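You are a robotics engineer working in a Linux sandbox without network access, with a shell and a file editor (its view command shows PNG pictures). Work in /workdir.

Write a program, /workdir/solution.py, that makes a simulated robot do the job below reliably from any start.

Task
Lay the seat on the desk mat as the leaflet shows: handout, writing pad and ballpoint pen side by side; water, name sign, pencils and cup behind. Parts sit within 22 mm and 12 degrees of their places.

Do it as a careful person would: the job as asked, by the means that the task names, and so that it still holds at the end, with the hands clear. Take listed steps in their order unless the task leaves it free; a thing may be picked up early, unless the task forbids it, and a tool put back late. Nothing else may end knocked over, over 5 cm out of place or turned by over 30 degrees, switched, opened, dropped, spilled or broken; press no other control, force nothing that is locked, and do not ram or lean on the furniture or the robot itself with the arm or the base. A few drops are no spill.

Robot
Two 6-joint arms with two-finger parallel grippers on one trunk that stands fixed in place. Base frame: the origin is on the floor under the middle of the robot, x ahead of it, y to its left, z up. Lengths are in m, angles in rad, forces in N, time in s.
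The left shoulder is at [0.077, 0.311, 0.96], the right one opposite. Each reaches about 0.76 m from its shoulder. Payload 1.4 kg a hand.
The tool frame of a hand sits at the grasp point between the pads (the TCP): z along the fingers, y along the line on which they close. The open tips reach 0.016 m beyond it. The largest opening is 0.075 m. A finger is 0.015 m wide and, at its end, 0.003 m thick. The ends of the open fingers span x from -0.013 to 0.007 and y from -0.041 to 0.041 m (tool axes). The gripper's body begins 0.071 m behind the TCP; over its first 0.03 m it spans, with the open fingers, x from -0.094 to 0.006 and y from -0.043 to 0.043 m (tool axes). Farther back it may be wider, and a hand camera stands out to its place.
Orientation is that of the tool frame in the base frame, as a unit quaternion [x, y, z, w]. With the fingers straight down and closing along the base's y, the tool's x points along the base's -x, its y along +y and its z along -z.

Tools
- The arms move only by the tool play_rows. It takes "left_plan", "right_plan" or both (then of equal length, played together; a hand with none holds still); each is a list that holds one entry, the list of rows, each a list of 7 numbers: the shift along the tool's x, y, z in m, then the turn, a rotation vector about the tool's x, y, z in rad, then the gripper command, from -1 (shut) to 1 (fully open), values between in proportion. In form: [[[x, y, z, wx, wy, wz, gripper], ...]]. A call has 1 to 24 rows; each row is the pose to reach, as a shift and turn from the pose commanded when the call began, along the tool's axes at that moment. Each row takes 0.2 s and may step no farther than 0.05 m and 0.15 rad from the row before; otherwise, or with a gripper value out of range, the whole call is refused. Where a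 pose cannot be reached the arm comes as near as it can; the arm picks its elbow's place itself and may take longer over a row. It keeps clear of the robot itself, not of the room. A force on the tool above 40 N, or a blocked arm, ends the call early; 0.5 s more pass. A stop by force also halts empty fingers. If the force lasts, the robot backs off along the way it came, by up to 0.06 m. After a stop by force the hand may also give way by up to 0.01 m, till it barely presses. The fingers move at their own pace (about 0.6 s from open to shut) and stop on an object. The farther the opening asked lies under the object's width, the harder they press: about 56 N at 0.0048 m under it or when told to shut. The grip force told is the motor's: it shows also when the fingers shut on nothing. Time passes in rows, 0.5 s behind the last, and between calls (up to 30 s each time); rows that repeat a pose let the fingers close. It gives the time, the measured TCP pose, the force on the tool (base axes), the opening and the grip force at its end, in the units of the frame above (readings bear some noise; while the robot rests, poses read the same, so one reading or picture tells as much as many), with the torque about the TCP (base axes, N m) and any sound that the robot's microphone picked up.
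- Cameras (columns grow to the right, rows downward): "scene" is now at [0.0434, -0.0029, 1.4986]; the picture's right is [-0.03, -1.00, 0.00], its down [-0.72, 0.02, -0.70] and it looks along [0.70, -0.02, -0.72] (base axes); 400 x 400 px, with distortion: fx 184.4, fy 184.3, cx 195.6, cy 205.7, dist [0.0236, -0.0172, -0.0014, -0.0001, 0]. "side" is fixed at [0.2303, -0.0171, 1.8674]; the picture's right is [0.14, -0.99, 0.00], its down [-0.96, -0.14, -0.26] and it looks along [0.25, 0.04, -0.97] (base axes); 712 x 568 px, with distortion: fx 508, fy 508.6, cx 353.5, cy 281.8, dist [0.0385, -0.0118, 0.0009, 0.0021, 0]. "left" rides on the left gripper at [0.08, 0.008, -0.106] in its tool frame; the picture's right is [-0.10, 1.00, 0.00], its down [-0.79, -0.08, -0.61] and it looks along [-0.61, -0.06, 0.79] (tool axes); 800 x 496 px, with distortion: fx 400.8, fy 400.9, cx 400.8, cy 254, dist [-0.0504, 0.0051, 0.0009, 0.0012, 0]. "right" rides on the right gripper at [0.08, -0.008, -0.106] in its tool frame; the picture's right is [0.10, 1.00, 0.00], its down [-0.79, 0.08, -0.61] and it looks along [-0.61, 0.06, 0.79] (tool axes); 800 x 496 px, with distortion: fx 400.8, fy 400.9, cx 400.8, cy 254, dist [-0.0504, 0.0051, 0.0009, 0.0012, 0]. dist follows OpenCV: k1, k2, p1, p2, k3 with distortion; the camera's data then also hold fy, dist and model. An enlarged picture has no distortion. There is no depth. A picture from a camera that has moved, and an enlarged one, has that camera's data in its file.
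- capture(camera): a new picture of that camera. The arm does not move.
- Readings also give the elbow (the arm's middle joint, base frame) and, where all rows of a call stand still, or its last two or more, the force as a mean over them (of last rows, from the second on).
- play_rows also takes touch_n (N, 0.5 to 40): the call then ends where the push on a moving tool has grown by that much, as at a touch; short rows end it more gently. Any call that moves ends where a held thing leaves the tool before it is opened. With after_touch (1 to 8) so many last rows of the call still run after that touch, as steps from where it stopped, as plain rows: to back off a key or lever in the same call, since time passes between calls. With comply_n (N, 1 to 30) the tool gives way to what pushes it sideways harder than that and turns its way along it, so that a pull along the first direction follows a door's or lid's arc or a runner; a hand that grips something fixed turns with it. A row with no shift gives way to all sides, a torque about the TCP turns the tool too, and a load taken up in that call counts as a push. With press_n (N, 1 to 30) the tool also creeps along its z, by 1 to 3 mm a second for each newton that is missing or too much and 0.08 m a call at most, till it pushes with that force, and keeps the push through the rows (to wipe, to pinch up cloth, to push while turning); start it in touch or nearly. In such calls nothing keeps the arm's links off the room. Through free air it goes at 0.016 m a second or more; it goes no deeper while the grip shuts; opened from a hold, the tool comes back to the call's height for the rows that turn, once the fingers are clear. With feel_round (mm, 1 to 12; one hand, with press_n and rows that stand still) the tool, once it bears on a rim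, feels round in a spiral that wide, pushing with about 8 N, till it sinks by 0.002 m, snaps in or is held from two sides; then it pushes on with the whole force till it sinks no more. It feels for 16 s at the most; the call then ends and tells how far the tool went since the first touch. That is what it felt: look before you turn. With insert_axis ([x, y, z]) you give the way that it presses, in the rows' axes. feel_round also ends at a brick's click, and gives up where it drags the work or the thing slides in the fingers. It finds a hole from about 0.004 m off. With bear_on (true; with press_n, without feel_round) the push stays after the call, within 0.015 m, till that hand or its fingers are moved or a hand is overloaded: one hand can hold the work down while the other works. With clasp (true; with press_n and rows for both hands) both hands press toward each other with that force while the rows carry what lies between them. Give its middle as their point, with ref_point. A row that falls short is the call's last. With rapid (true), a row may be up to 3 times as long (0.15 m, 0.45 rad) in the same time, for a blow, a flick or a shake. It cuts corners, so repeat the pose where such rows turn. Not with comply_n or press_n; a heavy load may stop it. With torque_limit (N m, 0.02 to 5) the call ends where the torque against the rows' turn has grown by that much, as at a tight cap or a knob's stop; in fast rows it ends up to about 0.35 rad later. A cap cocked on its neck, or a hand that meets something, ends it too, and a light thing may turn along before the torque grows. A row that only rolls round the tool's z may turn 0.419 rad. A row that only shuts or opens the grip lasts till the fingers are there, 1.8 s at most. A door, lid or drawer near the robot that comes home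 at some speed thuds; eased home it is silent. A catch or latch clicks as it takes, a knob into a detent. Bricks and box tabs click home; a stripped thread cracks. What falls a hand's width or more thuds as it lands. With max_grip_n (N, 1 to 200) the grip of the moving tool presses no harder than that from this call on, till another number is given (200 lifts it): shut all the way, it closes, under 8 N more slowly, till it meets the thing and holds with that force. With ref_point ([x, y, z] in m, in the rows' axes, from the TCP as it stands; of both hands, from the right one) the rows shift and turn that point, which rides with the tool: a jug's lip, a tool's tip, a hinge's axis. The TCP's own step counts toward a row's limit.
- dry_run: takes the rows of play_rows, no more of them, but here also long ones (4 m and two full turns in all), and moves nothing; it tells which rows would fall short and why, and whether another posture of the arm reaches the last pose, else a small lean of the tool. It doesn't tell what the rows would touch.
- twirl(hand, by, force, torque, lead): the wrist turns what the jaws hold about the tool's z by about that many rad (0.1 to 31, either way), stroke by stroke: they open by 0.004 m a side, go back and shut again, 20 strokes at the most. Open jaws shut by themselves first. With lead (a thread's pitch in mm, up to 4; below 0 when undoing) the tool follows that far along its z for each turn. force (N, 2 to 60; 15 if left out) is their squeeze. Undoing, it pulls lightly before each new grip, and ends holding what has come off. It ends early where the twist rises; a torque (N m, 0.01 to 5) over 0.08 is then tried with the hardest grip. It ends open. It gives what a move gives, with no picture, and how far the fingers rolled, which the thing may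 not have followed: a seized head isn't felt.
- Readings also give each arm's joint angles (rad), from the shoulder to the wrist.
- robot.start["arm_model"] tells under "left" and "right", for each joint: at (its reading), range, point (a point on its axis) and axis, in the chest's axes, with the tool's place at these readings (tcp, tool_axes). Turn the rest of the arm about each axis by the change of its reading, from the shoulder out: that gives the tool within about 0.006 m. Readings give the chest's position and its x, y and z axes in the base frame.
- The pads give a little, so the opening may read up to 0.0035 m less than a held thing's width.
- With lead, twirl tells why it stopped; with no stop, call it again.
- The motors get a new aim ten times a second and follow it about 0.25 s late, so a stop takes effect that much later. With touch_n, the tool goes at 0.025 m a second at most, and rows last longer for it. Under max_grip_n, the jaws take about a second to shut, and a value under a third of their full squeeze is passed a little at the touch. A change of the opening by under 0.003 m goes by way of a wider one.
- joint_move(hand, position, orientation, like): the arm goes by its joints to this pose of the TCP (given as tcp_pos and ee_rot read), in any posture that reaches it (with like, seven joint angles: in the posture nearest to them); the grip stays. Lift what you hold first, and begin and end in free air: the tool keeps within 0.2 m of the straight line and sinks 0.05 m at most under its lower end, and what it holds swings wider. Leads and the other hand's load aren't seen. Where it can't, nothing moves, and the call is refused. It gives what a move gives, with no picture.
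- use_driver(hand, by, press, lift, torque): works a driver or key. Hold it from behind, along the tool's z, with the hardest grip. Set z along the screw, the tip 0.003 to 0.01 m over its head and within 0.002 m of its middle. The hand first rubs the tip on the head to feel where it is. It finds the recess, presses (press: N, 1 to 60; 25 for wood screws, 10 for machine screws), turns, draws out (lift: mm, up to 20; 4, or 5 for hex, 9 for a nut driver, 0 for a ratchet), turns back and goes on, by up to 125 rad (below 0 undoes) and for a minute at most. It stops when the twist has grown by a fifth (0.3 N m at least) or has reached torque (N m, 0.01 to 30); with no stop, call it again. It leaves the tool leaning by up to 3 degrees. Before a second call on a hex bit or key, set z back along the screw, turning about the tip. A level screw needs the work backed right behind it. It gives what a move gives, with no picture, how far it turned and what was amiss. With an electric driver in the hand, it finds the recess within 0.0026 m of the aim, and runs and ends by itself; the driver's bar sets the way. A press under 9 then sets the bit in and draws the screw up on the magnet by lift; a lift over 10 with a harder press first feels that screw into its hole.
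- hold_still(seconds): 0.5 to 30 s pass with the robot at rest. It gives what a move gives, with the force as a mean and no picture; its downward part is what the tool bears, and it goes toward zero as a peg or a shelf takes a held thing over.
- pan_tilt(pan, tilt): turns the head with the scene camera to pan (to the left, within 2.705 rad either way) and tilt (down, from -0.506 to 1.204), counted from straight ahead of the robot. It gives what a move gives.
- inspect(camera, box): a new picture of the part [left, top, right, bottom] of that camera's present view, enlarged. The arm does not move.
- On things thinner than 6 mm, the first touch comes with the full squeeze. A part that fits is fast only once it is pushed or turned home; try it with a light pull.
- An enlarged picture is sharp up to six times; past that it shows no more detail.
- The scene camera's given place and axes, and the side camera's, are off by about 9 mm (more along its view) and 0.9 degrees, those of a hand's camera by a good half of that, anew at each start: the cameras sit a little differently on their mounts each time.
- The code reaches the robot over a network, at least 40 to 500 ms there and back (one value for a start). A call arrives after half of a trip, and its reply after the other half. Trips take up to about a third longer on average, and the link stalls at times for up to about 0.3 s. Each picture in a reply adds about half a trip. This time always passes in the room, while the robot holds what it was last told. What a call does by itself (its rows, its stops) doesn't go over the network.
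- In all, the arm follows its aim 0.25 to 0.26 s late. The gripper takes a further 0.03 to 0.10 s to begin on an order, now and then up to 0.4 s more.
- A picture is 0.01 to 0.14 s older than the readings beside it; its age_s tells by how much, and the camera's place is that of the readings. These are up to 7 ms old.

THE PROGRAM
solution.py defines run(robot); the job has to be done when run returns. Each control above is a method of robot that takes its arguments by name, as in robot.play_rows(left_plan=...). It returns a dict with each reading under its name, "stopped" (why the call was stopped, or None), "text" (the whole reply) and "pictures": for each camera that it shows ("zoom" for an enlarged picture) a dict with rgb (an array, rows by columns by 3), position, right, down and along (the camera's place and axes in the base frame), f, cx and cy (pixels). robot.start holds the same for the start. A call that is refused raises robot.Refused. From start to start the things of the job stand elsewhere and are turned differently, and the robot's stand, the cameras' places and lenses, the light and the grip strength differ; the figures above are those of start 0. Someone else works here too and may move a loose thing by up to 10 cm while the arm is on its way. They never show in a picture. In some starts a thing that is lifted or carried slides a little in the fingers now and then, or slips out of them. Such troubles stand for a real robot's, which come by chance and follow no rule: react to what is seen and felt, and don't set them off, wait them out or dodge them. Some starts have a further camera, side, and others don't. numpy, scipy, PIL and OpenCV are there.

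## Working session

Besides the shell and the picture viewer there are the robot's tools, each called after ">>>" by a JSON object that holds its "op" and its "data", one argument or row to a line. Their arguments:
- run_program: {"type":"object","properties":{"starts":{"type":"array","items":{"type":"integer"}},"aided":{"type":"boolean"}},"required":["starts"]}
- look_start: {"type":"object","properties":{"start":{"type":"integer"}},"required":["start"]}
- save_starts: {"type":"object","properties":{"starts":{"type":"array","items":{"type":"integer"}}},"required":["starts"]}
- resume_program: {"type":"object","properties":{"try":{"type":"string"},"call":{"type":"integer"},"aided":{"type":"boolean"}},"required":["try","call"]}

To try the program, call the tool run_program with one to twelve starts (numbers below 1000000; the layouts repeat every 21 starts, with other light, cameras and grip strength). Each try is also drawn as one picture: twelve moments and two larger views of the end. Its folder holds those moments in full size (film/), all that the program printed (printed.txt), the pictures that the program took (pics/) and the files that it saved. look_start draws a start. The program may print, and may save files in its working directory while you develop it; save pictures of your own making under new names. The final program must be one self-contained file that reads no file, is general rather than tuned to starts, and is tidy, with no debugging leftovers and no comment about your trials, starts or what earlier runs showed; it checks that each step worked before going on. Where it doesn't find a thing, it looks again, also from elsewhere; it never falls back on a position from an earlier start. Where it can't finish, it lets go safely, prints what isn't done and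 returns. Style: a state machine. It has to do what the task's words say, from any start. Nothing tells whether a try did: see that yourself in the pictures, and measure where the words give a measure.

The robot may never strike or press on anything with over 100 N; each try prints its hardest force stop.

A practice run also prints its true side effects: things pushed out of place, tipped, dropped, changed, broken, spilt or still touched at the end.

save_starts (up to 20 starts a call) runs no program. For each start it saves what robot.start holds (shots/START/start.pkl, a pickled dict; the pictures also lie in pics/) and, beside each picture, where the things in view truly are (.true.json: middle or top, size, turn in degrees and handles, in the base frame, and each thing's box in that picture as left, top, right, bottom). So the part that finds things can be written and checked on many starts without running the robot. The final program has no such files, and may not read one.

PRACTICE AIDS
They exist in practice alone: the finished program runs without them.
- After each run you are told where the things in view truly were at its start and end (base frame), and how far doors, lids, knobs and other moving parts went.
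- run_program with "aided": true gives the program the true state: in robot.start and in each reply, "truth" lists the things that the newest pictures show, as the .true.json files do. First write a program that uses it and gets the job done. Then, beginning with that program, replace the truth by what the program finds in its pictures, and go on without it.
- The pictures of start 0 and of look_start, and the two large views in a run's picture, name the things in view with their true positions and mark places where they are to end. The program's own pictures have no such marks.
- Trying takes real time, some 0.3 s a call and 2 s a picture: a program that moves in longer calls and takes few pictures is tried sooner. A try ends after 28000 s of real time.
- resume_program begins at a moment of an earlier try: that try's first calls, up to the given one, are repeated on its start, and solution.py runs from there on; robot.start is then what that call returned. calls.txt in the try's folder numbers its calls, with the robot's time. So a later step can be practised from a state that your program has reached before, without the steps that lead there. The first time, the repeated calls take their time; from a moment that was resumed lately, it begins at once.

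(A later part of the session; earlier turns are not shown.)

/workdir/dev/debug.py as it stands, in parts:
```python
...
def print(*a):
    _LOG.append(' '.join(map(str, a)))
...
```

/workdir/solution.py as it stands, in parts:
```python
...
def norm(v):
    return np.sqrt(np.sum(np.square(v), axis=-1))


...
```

>>> {"op": "run_program", "data": {
  "starts": [322,331,332,333,334,335,336,337,338,339,340,341]
}}

```text
start 322: the program ran to its end; ended at 931 s after 596 calls; force stops 0; side effects: none; picture: runs/055_start322/film.png
truly, at the start (base frame, m): handout booklet middle [0.387, -0.186, 0.832], turned 99.0 degrees; blank writing pad middle [0.386, -0.231, 0.832], turned 98.0 degrees; ballpoint pen middle [0.534, 0.421, 0.77], turned 90.0 degrees; sign foot middle [0.57, 0.327, 0.766], turned 81.0 degrees; name plate middle [0.385, -0.276, 0.798], turned -1.0 degrees; sealed water bottle middle [0.548, -0.461, 0.776], turned -151.0 degrees; pencil block middle [0.652, -0.146, 0.767], turned 158.0 degrees; pencil middle [0.292, -0.335, 0.831], turned -91.0 degrees; pencil middle [0.328, -0.335, 0.831], turned -91.0 degrees; cup holder middle [0.487, 0.15, 0.771], turned 126.0 degrees; guest cup middle [0.313, 0.398, 0.793], turned -86.0 degrees; paper sorter middle [0.385, -0.266, 0.771], turned -91.0 degrees; serving board middle [0.455, 0.38, 0.758], turned -90.0 degrees
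truly, at the end (base frame, m): handout booklet middle [0.418, 0.191, 0.755], turned -90.0 degrees; blank writing pad middle [0.417, 0.013, 0.756], turned -90.0 degrees; ballpoint pen middle [0.415, -0.098, 0.76], turned 90.0 degrees; sign foot middle [0.573, 0.129, 0.764], turned -90.0 degrees; name plate middle [0.573, 0.129, 0.801], turned 90.0 degrees; sealed water bottle middle [0.576, 0.247, 0.82], turned 131.0 degrees; pencil block middle [0.577, 0.003, 0.77], turned -91.0 degrees; pencil middle [0.577, 0.022, 0.832], turned -47.0 degrees; pencil middle [0.58, -0.007, 0.832], turned -27.0 degrees; cup holder middle [0.573, -0.088, 0.771], turned -91.0 degrees; guest cup middle [0.575, -0.073, 0.795], turned -42.0 degrees; serving board middle [0.455, 0.38, 0.758], turned -90.0 degrees; paper sorter middle [0.386, -0.263, 0.771], turned -91.0 degrees
truly, parts that move: head chair seat turns from 0 (shut) to 90 (open) degrees: 0 at the start, 0 to 0 on the way, 0 at the end
The seat is laid.

start 331: the program ran to its end; ended at 731 s after 528 calls; force stops 0; side effects: none; picture: runs/055_start331/film.png
truly, at the start (base frame, m): handout booklet middle [0.391, -0.302, 0.832], turned 96.0 degrees; blank writing pad middle [0.391, -0.347, 0.832], turned 98.0 degrees; ballpoint pen middle [0.55, 0.346, 0.77], turned 87.0 degrees; sign foot middle [0.482, 0.123, 0.764], turned 39.0 degrees; name plate middle [0.39, -0.392, 0.798], turned -1.0 degrees; sealed water bottle middle [0.579, -0.115, 0.82], turned -82.0 degrees; pencil block middle [0.399, -0.565, 0.767], turned -36.0 degrees; pencil middle [0.298, -0.451, 0.831], turned -91.0 degrees; pencil middle [0.334, -0.452, 0.831], turned -91.0 degrees; cup holder middle [0.617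, 0.159, 0.772], turned -147.0 degrees; guest cup middle [0.354, 0.302, 0.793], turned -146.0 degrees; serving board middle [0.469, 0.309, 0.758], turned -93.0 degrees; paper sorter middle [0.39, -0.382, 0.771], turned -91.0 degrees
truly, at the end (base frame, m): handout booklet middle [0.417, 0.089, 0.755], turned -91.0 degrees; blank writing pad middle [0.417, -0.085, 0.756], turned -90.0 degrees; ballpoint pen middle [0.414, -0.201, 0.76], turned 90.0 degrees; sign foot middle [0.575, 0.032, 0.764], turned -90.0 degrees; name plate middle [0.572, 0.035, 0.801], turned 90.0 degrees; sealed water bottle middle [0.578, 0.148, 0.82], turned -51.0 degrees; pencil block middle [0.571, -0.098, 0.77], turned -90.0 degrees; pencil middle [0.57, -0.111, 0.832], turned -105.0 degrees; pencil middle [0.571, -0.083, 0.832], turned -44.0 degrees; cup holder middle [0.573, -0.185, 0.771], turned -91.0 degrees; guest cup middle [0.572, -0.17, 0.795], turned -176.0 degrees; paper sorter middle [0.39, -0.382, 0.771], turned -91.0 degrees
truly, parts that move: head chair seat turns from 0 (shut) to 90 (open) degrees: 0 at the start, 0 to 0 on the way, 0 at the end
The seat is laid.

start 332: the program ran to its end; ended at 945 s after 578 calls; force stops 0; side effects: none; picture: runs/055_start332/film.png
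truly, at the start (base frame, m): handout booklet middle [0.448, -0.235, 0.832], turned 96.0 degrees; blank writing pad middle [0.448, -0.28, 0.832], turned 99.0 degrees; ballpoint pen middle [0.578, 0.376, 0.77], turned 93.0 degrees; sign foot middle [0.497, 0.168, 0.764], turned -155.0 degrees; name plate middle [0.448, -0.325, 0.798], turned 0.0 degrees; sealed water bottle middle [0.54, -0.195, 0.819], turned 109.0 degrees; pencil block middle [0.621, -0.356, 0.77], turned -63.0 degrees; pencil middle [0.356, -0.385, 0.831], turned -90.0 degrees; pencil middle [0.392, -0.385, 0.831], turned -90.0 degrees; cup holder middle [0.654, 0.174, 0.771], turned -121.0 degrees; guest cup middle [0.363, 0.335, 0.793], turned -46.0 degrees; serving board middle [0.501, 0.331, 0.758], turned -87.0 degrees; paper sorter middle [0.448, -0.315, 0.771], turned -90.0 degrees
truly, at the end (base frame, m): handout booklet middle [0.465, 0.139, 0.755], turned -89.0 degrees; blank writing pad middle [0.467, -0.029, 0.756], turned -89.0 degrees; ballpoint pen middle [0.462, -0.15, 0.76], turned 90.0 degrees; sign foot middle [0.627, 0.082, 0.764], turned 90.0 degrees; name plate middle [0.627, 0.09, 0.801], turned 90.0 degrees; sealed water bottle middle [0.626, 0.201, 0.82], turned 139.0 degrees; pencil block middle [0.619, -0.045, 0.77], turned -91.0 degrees; pencil middle [0.619, -0.03, 0.832], turned -92.0 degrees; pencil middle [0.619, -0.058, 0.832], turned -61.0 degrees; cup holder middle [0.626, -0.135, 0.771], turned -90.0 degrees; guest cup middle [0.626, -0.119, 0.795], turned -103.0 degrees
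truly, parts that move: head chair seat turns from 0 (shut) to 90 (open) degrees: 0 at the start, 0 to 0 on the way, 0 at the end
The seat is laid.

start 333: the program ran to its end; ended at 998 s after 593 calls; force stops 0; side effects: none; picture: runs/055_start333/film.png
truly, at the start (base frame, m): handout booklet middle [0.461, -0.259, 0.832], turned 89.0 degrees; blank writing pad middle [0.455, -0.303, 0.832], turned 91.0 degrees; ballpoint pen middle [0.602, 0.387, 0.77], turned 90.0 degrees; sign foot middle [0.611, 0.181, 0.764], turned -159.0 degrees; name plate middle [0.449, -0.348, 0.798], turned -8.0 degrees; sealed water bottle middle [0.594, -0.093, 0.82], turned -121.0 degrees; pencil block middle [0.541, -0.164, 0.77], turned -169.0 degrees; pencil middle [0.35, -0.395, 0.831], turned -98.0 degrees; pencil middle [0.386, -0.4, 0.831], turned -98.0 degrees; cup holder middle [0.492, 0.157, 0.771], turned 78.0 degrees; guest cup middle [0.398, 0.344, 0.793], turned -90.0 degrees; paper sorter middle [0.451, -0.338, 0.771], turned -98.0 degrees; serving board middle [0.523, 0.345, 0.758], turned -90.0 degrees
truly, at the end (base frame, m): handout booklet middle [0.465, 0.139, 0.755], turned -91.0 degrees; blank writing pad middle [0.467, -0.034, 0.756], turned -90.0 degrees; ballpoint pen middle [0.46, -0.139, 0.76], turned 94.0 degrees; sign foot middle [0.616, 0.083, 0.764], turned 94.0 degrees; name plate middle [0.617, 0.086, 0.801], turned 94.0 degrees; sealed water bottle middle [0.626, 0.202, 0.82], turned -106.0 degrees; pencil block middle [0.624, -0.049, 0.77], turned 91.0 degrees; pencil middle [0.623, -0.035, 0.832], turned 0.0 degrees; pencil middle [0.625, -0.064, 0.832], turned -60.0 degrees; cup holder middle [0.623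, -0.141, 0.771], turned -90.0 degrees; guest cup middle [0.622, -0.126, 0.795], turned -122.0 degrees
truly, parts that move: head chair seat turns from 0 (shut) to 90 (open) degrees: 0 at the start, 0 to 0 on the way, 0 at the end
The seat is laid.

start 334: the program ran to its end; ended at 963 s after 588 calls; force stops 0; side effects: none; picture: runs/055_start334/film.png
truly, at the start (base frame, m): handout booklet middle [0.398, -0.285, 0.832], turned 96.0 degrees; blank writing pad middle [0.398, -0.33, 0.832], turned 99.0 degrees; ballpoint pen middle [0.522, 0.351, 0.77], turned 98.0 degrees; sign foot middle [0.371, 0.086, 0.764], turned -19.0 degrees; name plate middle [0.398, -0.375, 0.798], turned 0.0 degrees; sealed water bottle middle [0.47, -0.517, 0.817], turned -163.0 degrees; pencil block middle [0.613, -0.214, 0.77], turned 156.0 degrees; pencil middle [0.306, -0.435, 0.831], turned -90.0 degrees; pencil middle [0.342, -0.435, 0.831], turned -90.0 degrees; cup holder middle [0.514, 0.18, 0.771], turned 97.0 degrees; guest cup middle [0.364, 0.301, 0.793], turned -17.0 degrees; serving board middle [0.449, 0.299, 0.758], turned -82.0 degrees; paper sorter middle [0.398, -0.365, 0.771], turned -90.0 degrees
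truly, at the end (base frame, m): handout booklet middle [0.417, 0.089, 0.755], turned -90.0 degrees; blank writing pad middle [0.417, -0.085, 0.756], turned -90.0 degrees; ballpoint pen middle [0.416, -0.201, 0.76], turned 89.0 degrees; sign foot middle [0.571, 0.034, 0.764], turned -92.0 degrees; name plate middle [0.568, 0.037, 0.801], turned 88.0 degrees; sealed water bottle middle [0.574, 0.15, 0.82], turned -117.0 degrees; pencil block middle [0.578, -0.094, 0.77], turned -91.0 degrees; pencil middle [0.578, -0.08, 0.832], turned -136.0 degrees; pencil middle [0.578, -0.108, 0.832], turned 14.0 degrees; cup holder middle [0.568, -0.186, 0.771], turned -90.0 degrees; guest cup middle [0.567, -0.174, 0.795], turned -34.0 degrees; paper sorter middle [0.398, -0.365, 0.771], turned -90.0 degrees
truly, parts that move: head chair seat turns from 0 (shut) to 90 (open) degrees: 0 at the start, 0 to 0 on the way, 0 at the end
The seat is laid.

start 335: the program ran to its end; ended at 816 s after 549 calls; force stops 0; side effects: none; picture: runs/055_start335/film.png
truly, at the start (base frame, m): handout booklet middle [0.448, -0.235, 0.832], turned 96.0 degrees; blank writing pad middle [0.448, -0.28, 0.832], turned 99.0 degrees; ballpoint pen middle [0.584, 0.371, 0.77], turned 90.0 degrees; sign foot middle [0.529, 0.227, 0.765], turned -118.0 degrees; name plate middle [0.448, -0.325, 0.798], turned 0.0 degrees; sealed water bottle middle [0.514, -0.477, 0.817], turned 21.0 degrees; pencil block middle [0.354, -0.175, 0.77], turned 19.0 degrees; pencil middle [0.356, -0.385, 0.831], turned -90.0 degrees; pencil middle [0.392, -0.385, 0.831], turned -90.0 degrees; cup holder middle [0.393, 0.243, 0.771], turned 169.0 degrees; guest cup middle [0.38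, 0.33, 0.793], turned -90.0 degrees; serving board middle [0.505, 0.33, 0.758], turned -90.0 degrees; paper sorter middle [0.448, -0.315, 0.771], turned -90.0 degrees
truly, at the end (base frame, m): handout booklet middle [0.468, 0.139, 0.755], turned -91.0 degrees; blank writing pad middle [0.469, -0.035, 0.756], turned -90.0 degrees; ballpoint pen middle [0.458, -0.145, 0.76], turned 90.0 degrees; sign foot middle [0.617, 0.082, 0.764], turned 94.0 degrees; name plate middle [0.614, 0.083, 0.801], turned 94.0 degrees; sealed water bottle middle [0.628, 0.205, 0.82], turned 66.0 degrees; pencil block middle [0.624, -0.048, 0.77], turned 89.0 degrees; pencil middle [0.624, -0.034, 0.832], turned 15.0 degrees; pencil middle [0.624, -0.062, 0.832], turned -45.0 degrees; cup holder middle [0.623, -0.135, 0.771], turned -91.0 degrees; guest cup middle [0.624, -0.12, 0.795], turned -78.0 degrees
truly, parts that move: head chair seat turns from 0 (shut) to 90 (open) degrees: 0 at the start, 0 to 0 on the way, 0 at the end
The seat is laid.

start 336: the program ran to its end; ended at 950 s after 623 calls; force stops 0; side effects: none; picture: runs/055_start336/film.png
truly, at the start (base frame, m): handout booklet middle [0.514, -0.186, 0.832], turned 94.0 degrees; blank writing pad middle [0.512, -0.231, 0.832], turned 97.0 degrees; ballpoint pen middle [0.642, 0.435, 0.77], turned 93.0 degrees; sign foot middle [0.564, 0.235, 0.764], turned 90.0 degrees; name plate middle [0.511, -0.276, 0.798], turned -2.0 degrees; sealed water bottle middle [0.511, -0.446, 0.817], turned 98.0 degrees; pencil block middle [0.5, -0.063, 0.77], turned -33.0 degrees; pencil middle [0.416, -0.333, 0.831], turned -92.0 degrees; pencil middle [0.452, -0.334, 0.831], turned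 -92.0 degrees; cup holder middle [0.477, 0.127, 0.771], turned 113.0 degrees; guest cup middle [0.389, 0.383, 0.792], turned -102.0 degrees; paper sorter middle [0.511, -0.266, 0.771], turned -92.0 degrees; serving board middle [0.565, 0.389, 0.758], turned -87.0 degrees
truly, at the end (base frame, m): handout booklet middle [0.519, 0.188, 0.755], turned -90.0 degrees; blank writing pad middle [0.518, 0.016, 0.756], turned -90.0 degrees; ballpoint pen middle [0.515, -0.099, 0.76], turned 90.0 degrees; sign foot middle [0.675, 0.133, 0.764], turned 90.0 degrees; name plate middle [0.676, 0.129, 0.801], turned 90.0 degrees; sealed water bottle middle [0.674, 0.251, 0.82], turned 158.0 degrees; pencil block middle [0.673, 0.002, 0.77], turned -89.0 degrees; pencil middle [0.675, -0.009, 0.832], turned -15.0 degrees; pencil middle [0.673, 0.016, 0.832], turned -46.0 degrees; cup holder middle [0.664, -0.092, 0.771], turned -88.0 degrees; guest cup middle [0.665, -0.076, 0.795], turned 164.0 degrees
truly, parts that move: head chair seat turns from 0 (shut) to 90 (open) degrees: 0 at the start, 0 to 0 on the way, 0 at the end
PICK: the pencil block is no longer where it was
The seat is laid.

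start 337: the program ran to its end; ended at 805 s after 563 calls; force stops 0; side effects: none; picture: runs/055_start337/film.png
truly, at the start (base frame, m): handout booklet middle [0.386, -0.246, 0.832], turned 102.0 degrees; blank writing pad middle [0.39, -0.291, 0.832], turned 104.0 degrees; ballpoint pen middle [0.553, 0.38, 0.77], turned 92.0 degrees; sign foot middle [0.51, 0.249, 0.763], turned -177.0 degrees; name plate middle [0.395, -0.336, 0.798], turned 6.0 degrees; sealed water bottle middle [0.564, -0.115, 0.82], turned -5.0 degrees; pencil block middle [0.457, -0.119, 0.77], turned -91.0 degrees; pencil middle [0.309, -0.405, 0.831], turned -84.0 degrees; pencil middle [0.345, -0.401, 0.831], turned -84.0 degrees; cup holder middle [0.502, 0.164, 0.771], turned -86.0 degrees; guest cup middle [0.298, 0.354, 0.792], turned 169.0 degrees; paper sorter middle [0.394, -0.326, 0.771], turned -84.0 degrees; serving board middle [0.475, 0.337, 0.758], turned -88.0 degrees
truly, at the end (base frame, m): handout booklet middle [0.415, 0.139, 0.755], turned -90.0 degrees; blank writing pad middle [0.417, -0.037, 0.756], turned -90.0 degrees; ballpoint pen middle [0.411, -0.149, 0.76], turned 90.0 degrees; sign foot middle [0.576, 0.082, 0.764], turned 90.0 degrees; name plate middle [0.573, 0.082, 0.801], turned 90.0 degrees; sealed water bottle middle [0.579, 0.2, 0.82], turned 26.0 degrees; pencil block middle [0.568, -0.052, 0.77], turned 90.0 degrees; pencil middle [0.568, -0.037, 0.832], turned -89.0 degrees; pencil middle [0.566, -0.063, 0.832], turned -45.0 degrees; cup holder middle [0.573, -0.136, 0.771], turned -91.0 degrees; guest cup middle [0.574, -0.12, 0.795], turned 91.0 degrees; paper sorter middle [0.393, -0.326, 0.771], turned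 -85.0 degrees
truly, parts that move: head chair seat turns from 0 (shut) to 90 (open) degrees: 0 at the start, 0 to 0 on the way, 0 at the end
The seat is laid.

start 338: the program ran to its end; ended at 860 s after 569 calls; force stops 0; side effects: none; picture: runs/055_start338/film.png
truly, at the start (base frame, m): handout booklet middle [0.501, -0.286, 0.832], turned 90.0 degrees; blank writing pad middle [0.496, -0.331, 0.832], turned 93.0 degrees; ballpoint pen middle [0.636, 0.334, 0.77], turned 96.0 degrees; sign foot middle [0.52, 0.037, 0.764], turned 95.0 degrees; name plate middle [0.492, -0.376, 0.798], turned -6.0 degrees; sealed water bottle middle [0.703, -0.262, 0.818], turned -118.0 degrees; pencil block middle [0.384, -0.164, 0.769], turned 107.0 degrees; pencil middle [0.394, -0.425, 0.831], turned -96.0 degrees; pencil middle [0.429, -0.429, 0.831], turned -96.0 degrees; cup holder middle [0.618, 0.014, 0.771], turned 114.0 degrees; guest cup middle [0.416, 0.293, 0.793], turned 130.0 degrees; paper sorter middle [0.493, -0.366, 0.771], turned -96.0 degrees; serving board middle [0.561, 0.285, 0.758], turned -84.0 degrees
truly, at the end (base frame, m): handout booklet middle [0.518, 0.089, 0.755], turned -91.0 degrees; blank writing pad middle [0.519, -0.084, 0.756], turned -90.0 degrees; ballpoint pen middle [0.517, -0.197, 0.76], turned 90.0 degrees; sign foot middle [0.674, 0.034, 0.764], turned 90.0 degrees; name plate middle [0.671, 0.039, 0.801], turned 90.0 degrees; sealed water bottle middle [0.681, 0.156, 0.82], turned -73.0 degrees; pencil block middle [0.665, -0.094, 0.77], turned 90.0 degrees; pencil middle [0.669, -0.104, 0.832], turned -29.0 degrees; pencil middle [0.665, -0.08, 0.832], turned -60.0 degrees; cup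 holder middle [0.661, -0.192, 0.771], turned -88.0 degrees; guest cup middle [0.661, -0.181, 0.795], turned 75.0 degrees
truly, parts that move: head chair seat turns from 0 (shut) to 90 (open) degrees: 0 at the start, 0 to 0 on the way, 0 at the end
The seat is laid.

start 339: the program ran to its end; ended at 805 s after 605 calls; force stops 0; side effects: none; picture: runs/055_start339/film.png
truly, at the start (base frame, m): handout booklet middle [0.462, -0.238, 0.832], turned 98.0 degrees; blank writing pad middle [0.463, -0.283, 0.832], turned 100.0 degrees; ballpoint pen middle [0.582, 0.38, 0.77], turned 86.0 degrees; sign foot middle [0.486, 0.034, 0.764], turned -77.0 degrees; name plate middle [0.464, -0.328, 0.798], turned 1.0 degrees; sealed water bottle middle [0.663, -0.143, 0.82], turned -173.0 degrees; pencil block middle [0.346, -0.146, 0.77], turned -157.0 degrees; pencil middle [0.373, -0.39, 0.831], turned -89.0 degrees; pencil middle [0.409, -0.389, 0.831], turned -89.0 degrees; cup holder middle [0.671, 0.054, 0.771], turned -127.0 degrees; guest cup middle [0.389, 0.38, 0.793], turned -166.0 degrees; serving board middle [0.5, 0.345, 0.758], turned -94.0 degrees; paper sorter middle [0.464, -0.318, 0.771], turned -89.0 degrees
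truly, at the end (base frame, m): handout booklet middle [0.468, 0.138, 0.755], turned -90.0 degrees; blank writing pad middle [0.467, -0.031, 0.756], turned -90.0 degrees; ballpoint pen middle [0.462, -0.149, 0.76], turned 90.0 degrees; sign foot middle [0.614, 0.083, 0.764], turned -86.0 degrees; name plate middle [0.614, 0.084, 0.801], turned 94.0 degrees; sealed water bottle middle [0.629, 0.199, 0.82], turned -159.0 degrees; pencil block middle [0.618, -0.049, 0.77], turned 90.0 degrees; pencil middle [0.617, -0.066, 0.832], turned 30.0 degrees; pencil middle [0.618, -0.035, 0.832], turned 29.0 degrees; cup holder middle [0.625, -0.135, 0.771], turned -90.0 degrees; guest cup middle [0.624, -0.121, 0.795], turned 166.0 degrees
truly, parts that move: head chair seat turns from 0 (shut) to 90 (open) degrees: 0 at the start, 0 to 0 on the way, 0 at the end
The seat is laid.

start 340: the program ran to its end; ended at 878 s after 556 calls; force stops 0; side effects: none; picture: runs/055_start340/film.png
truly, at the start (base frame, m): handout booklet middle [0.34, -0.328, 0.832], turned 87.0 degrees; blank writing pad middle [0.337, -0.375, 0.832], turned 96.0 degrees; ballpoint pen middle [0.491, 0.269, 0.77], turned 91.0 degrees; sign foot middle [0.457, 0.325, 0.761], turned -11.0 degrees; name plate middle [0.335, -0.42, 0.798], turned -3.0 degrees; sealed water bottle middle [0.506, -0.324, 0.818], turned -15.0 degrees; pencil block middle [0.341, -0.579, 0.767], turned 25.0 degrees; pencil middle [0.24, -0.475, 0.831], turned -93.0 degrees; pencil middle [0.276, -0.477, 0.831], turned -93.0 degrees; cup holder middle [0.55, -0.009, 0.771], turned 97.0 degrees; guest cup middle [0.328, 0.233, 0.793], turned 171.0 degrees; paper sorter middle [0.336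, -0.41, 0.771], turned -93.0 degrees; serving board middle [0.412, 0.227, 0.758], turned -89.0 degrees; desk mat middle [0.405, -0.075, 0.751], turned -90.0 degrees; chart handout middle [0.635, -0.436, 0.75], its own corners [[0.481, -0.339, 0.75], [0.492, -0.549, 0.75], [0.789, -0.533, 0.75], [0.778, -0.323, 0.75]], 100% lying open; chart handout middle [0.638, -0.443, 0.751], its own corners [[0.492, -0.334, 0.751], [0.487, -0.544, 0.751], [0.784, -0.552, 0.751], [0.789, -0.342, 0.751]], 100% lying open
truly, at the end (base frame, m): handout booklet middle [0.367, 0.039, 0.755], turned -90.0 degrees; blank writing pad middle [0.366, -0.136, 0.756], turned -90.0 degrees; ballpoint pen middle [0.368, -0.247, 0.76], turned 90.0 degrees; sign foot middle [0.527, -0.017, 0.764], turned -89.0 degrees; name plate middle [0.527, -0.018, 0.801], turned 91.0 degrees; sealed water bottle middle [0.525, 0.105, 0.82], turned 30.0 degrees; pencil block middle [0.525, -0.142, 0.77], turned -90.0 degrees; pencil middle [0.526, -0.157, 0.832], turned -90.0 degrees; pencil middle [0.525, -0.128, 0.832], turned -150.0 degrees; cup holder middle [0.522, -0.232, 0.771], turned -91.0 degrees; guest cup middle [0.523, -0.219, 0.795], turned 168.0 degrees; paper sorter middle [0.336, -0.41, 0.771], turned -93.0 degrees
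truly, parts that move: head chair seat turns from 0 (shut) to 90 (open) degrees: 0 at the start, 0 to 0 on the way, 0 at the end
CARRY: the left arm was stopped: stopped in row 10 (left hand): the held thing left the tool; the commanded pose is now the measured one
The seat is laid.

start 341: the program ran to its end; ended at 995 s after 654 calls; force stops 0; side effects: none; picture: runs/055_start341/film.png
truly, at the start (base frame, m): handout booklet middle [0.434, -0.262, 0.832], turned 99.0 degrees; blank writing pad middle [0.436, -0.307, 0.832], turned 101.0 degrees; ballpoint pen middle [0.59, 0.388, 0.77], turned 91.0 degrees; sign foot middle [0.478, -0.001, 0.764], turned -74.0 degrees; name plate middle [0.437, -0.352, 0.798], turned 2.0 degrees; sealed water bottle middle [0.58, -0.331, 0.818], turned 103.0 degrees; pencil block middle [0.528, -0.158, 0.77], turned 82.0 degrees; pencil middle [0.348, -0.415, 0.831], turned -88.0 degrees; pencil middle [0.384, -0.414, 0.831], turned -88.0 degrees; cup holder middle [0.642, 0.201, 0.771], turned -28.0 degrees; guest cup middle [0.42, 0.332, 0.793], turned -146.0 degrees; serving board middle [0.511, 0.347, 0.758], turned -89.0 degrees; paper sorter middle [0.437, -0.342, 0.771], turned -88.0 degrees
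truly, at the end (base frame, m): handout booklet middle [0.469, 0.139, 0.755], turned -90.0 degrees; blank writing pad middle [0.47, -0.035, 0.756], turned -90.0 degrees; ballpoint pen middle [0.47, -0.148, 0.76], turned 90.0 degrees; sign foot middle [0.625, 0.082, 0.764], turned -90.0 degrees; name plate middle [0.625, 0.089, 0.801], turned 90.0 degrees; sealed water bottle middle [0.626, 0.202, 0.82], turned 104.0 degrees; pencil block middle [0.619, -0.043, 0.77], turned 90.0 degrees; pencil middle [0.62, -0.056, 0.832], turned 46.0 degrees; pencil middle [0.619, -0.028, 0.832], turned 31.0 degrees; cup holder middle [0.626, -0.134, 0.771], turned -90.0 degrees; guest cup middle [0.625, -0.12, 0.795], turned -176.0 degrees; paper sorter middle [0.438, -0.342, 0.771], turned -88.0 degrees
truly, parts that move: head chair seat turns from 0 (shut) to 90 (open) degrees: 0 at the start, 0 to 0 on the way, 0 at the end
The seat is laid.
```

```bash
cd /workdir && python - <<'E'
import numpy as np
P=dict(handout=(-40,112),pad=(-40,-62),pen=(-40,-175),foot=(120,55),plate=(120,55),bottle=(120,177),block=(120,-70),cup=(117,-150))
R={322:((455,75),[(418,191,-90),(417,13,-90),(415,-98,90),(573,129,-90),(573,129,90),(576,247,90),(577,3,-91),(575,-73,-91)]),
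331:((455,-25),[(417,89,-91),(417,-85,-90),(414,-201,90),(575,32,-90),(572,35,90),(578,148,90),(571,-98,-90),(572,-170,-91)]),
332:((505,25),[(465,139,-89),(467,-29,-89),(462,-150,90),(627,82,90),(627,90,90),(626,201,90),(619,-45,-91),(626,-119,-90)]),
333:((505,25),[(465,139,-91),(467,-34,-90),(460,-139,94),(616,83,94),(617,86,94),(626,202,90),(624,-49,91),(622,-126,-90)]),
334:((455,-25),[(417,89,-90),(417,-85,-90),(416,-201,89),(571,34,-92),(568,37,88),(574,150,90),(578,-94,-91),(567,-174,-90)]),
335:((505,25),[(468,139,-91),(469,-35,-90),(458,-145,90),(617,82,94),(614,83,94),(628,205,90),(624,-48,89),(624,-120,-91)]),
336:((555,75),[(519,188,-90),(518,16,-90),(515,-99,90),(675,133,90),(676,129,90),(674,251,90),(673,2,-89),(665,-76,-88)]),
337:((455,25),[(415,139,-90),(417,-37,-90),(411,-149,90),(576,82,90),(573,82,90),(579,200,90),(568,-52,90),(574,-120,-91)]),
338:((555,-25),[(518,89,-91),(519,-84,-90),(517,-197,90),(674,34,90),(671,39,90),(681,156,90),(665,-94,90),(661,-181,-88)]),
339:((505,25),[(468,138,-90),(467,-31,-90),(462,-149,90),(614,83,-86),(614,84,94),(629,199,90),(618,-49,90),(624,-121,-90)]),
340:((405,-75),[(367,39,-90),(366,-136,-90),(368,-247,90),(527,-17,-89),(527,-18,91),(525,105,90),(525,-142,-90),(523,-219,-91)]),
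341:((505,25),[(469,139,-90),(470,-35,-90),(470,-148,90),(625,82,-90),(625,89,90),(626,202,90),(619,-43,90),(625,-120,-90)])}
for s,(m,v) in R.items():
    v=np.array(v,float); e=np.linalg.norm(v[:,:2]-m-np.array(list(P.values())),axis=1)
    print(s,list(P)[e.argmax()],round(e.max(),1),'mm',np.abs(np.abs(v[:,2])-90).max(),'deg')
E
cmp solution.py runs/055_start341/solution.py && echo same; grep -n "^import\|^from" solution.py; grep -n -i "pickle\|truth\|debug\|start [0-9]\|TODO" solution.py; grep -c "print(" solution.py
```

```text
322 bottle 5.1 mm 1.0 deg
331 plate 5.8 mm 1.0 deg
332 plate 10.2 mm 1.0 deg
333 pen 12.1 mm 4.0 deg
334 plate 9.9 mm 2.0 deg
335 plate 11.4 mm 4.0 deg
336 cup 7.1 mm 2.0 deg
337 block 9.9 mm 1.0 deg
338 cup 12.5 mm 2.0 deg
339 plate 11.7 mm 4.0 deg
340 cup 6.1 mm 1.0 deg
341 plate 9.0 mm 0.0 deg
same
6:import copy
7:import itertools
8:from contextlib import contextmanager, suppress
9:from dataclasses import dataclass, replace
10:from enum import Enum, auto
12:import cv2
13:import numpy as np
14:from scipy.ndimage import maximum_filter1d, uniform_filter1d
15:from scipy.optimize import least_squares
16:from scipy.sparse.csgraph import dijkstra
17:from scipy.spatial import ConvexHull
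18:from scipy.spatial.transform import Rotation
2
```

View /workdir/runs/055_start340/film.png

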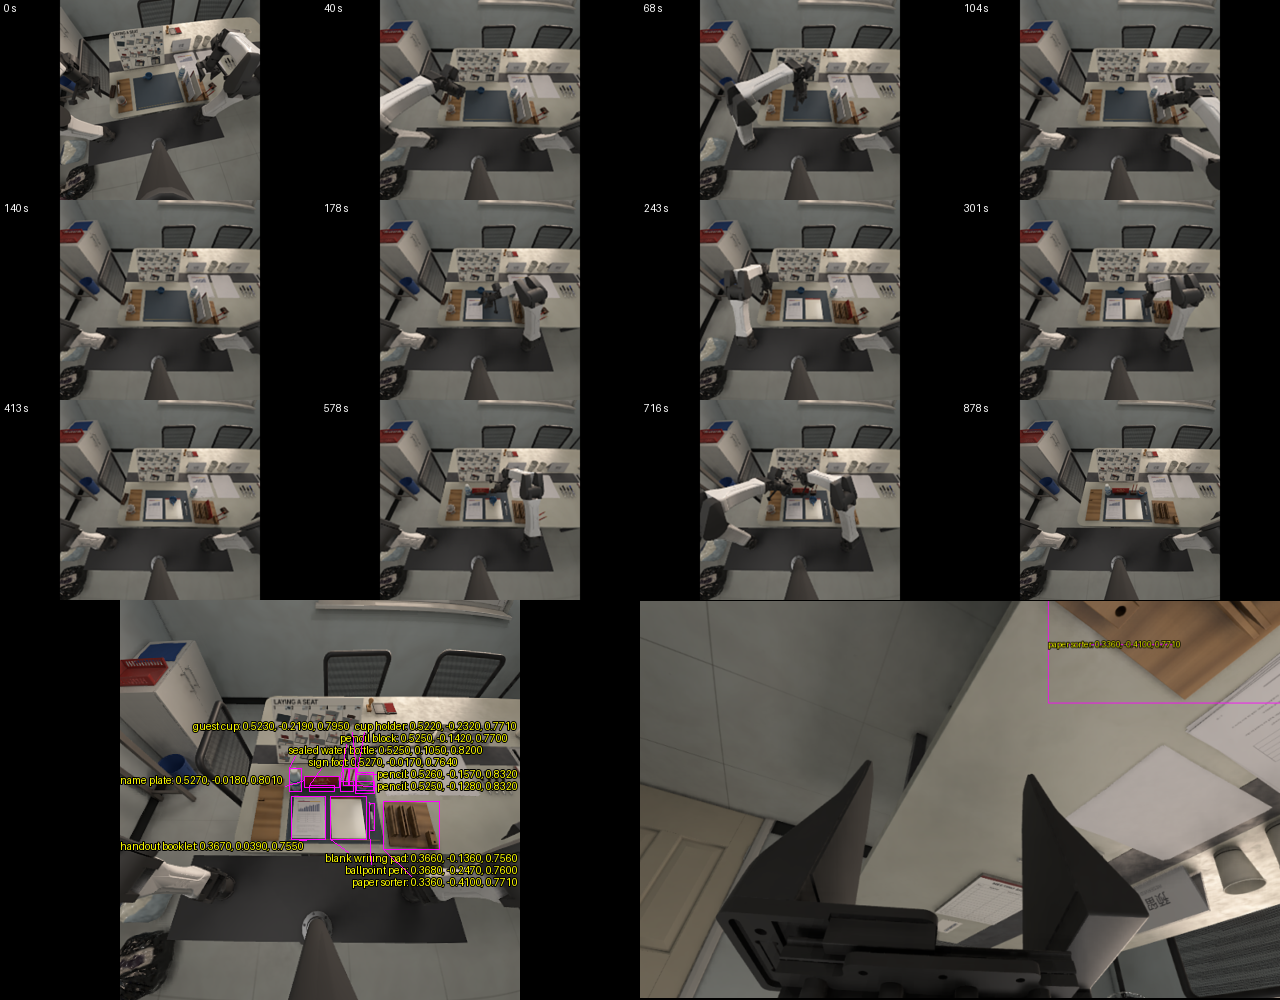

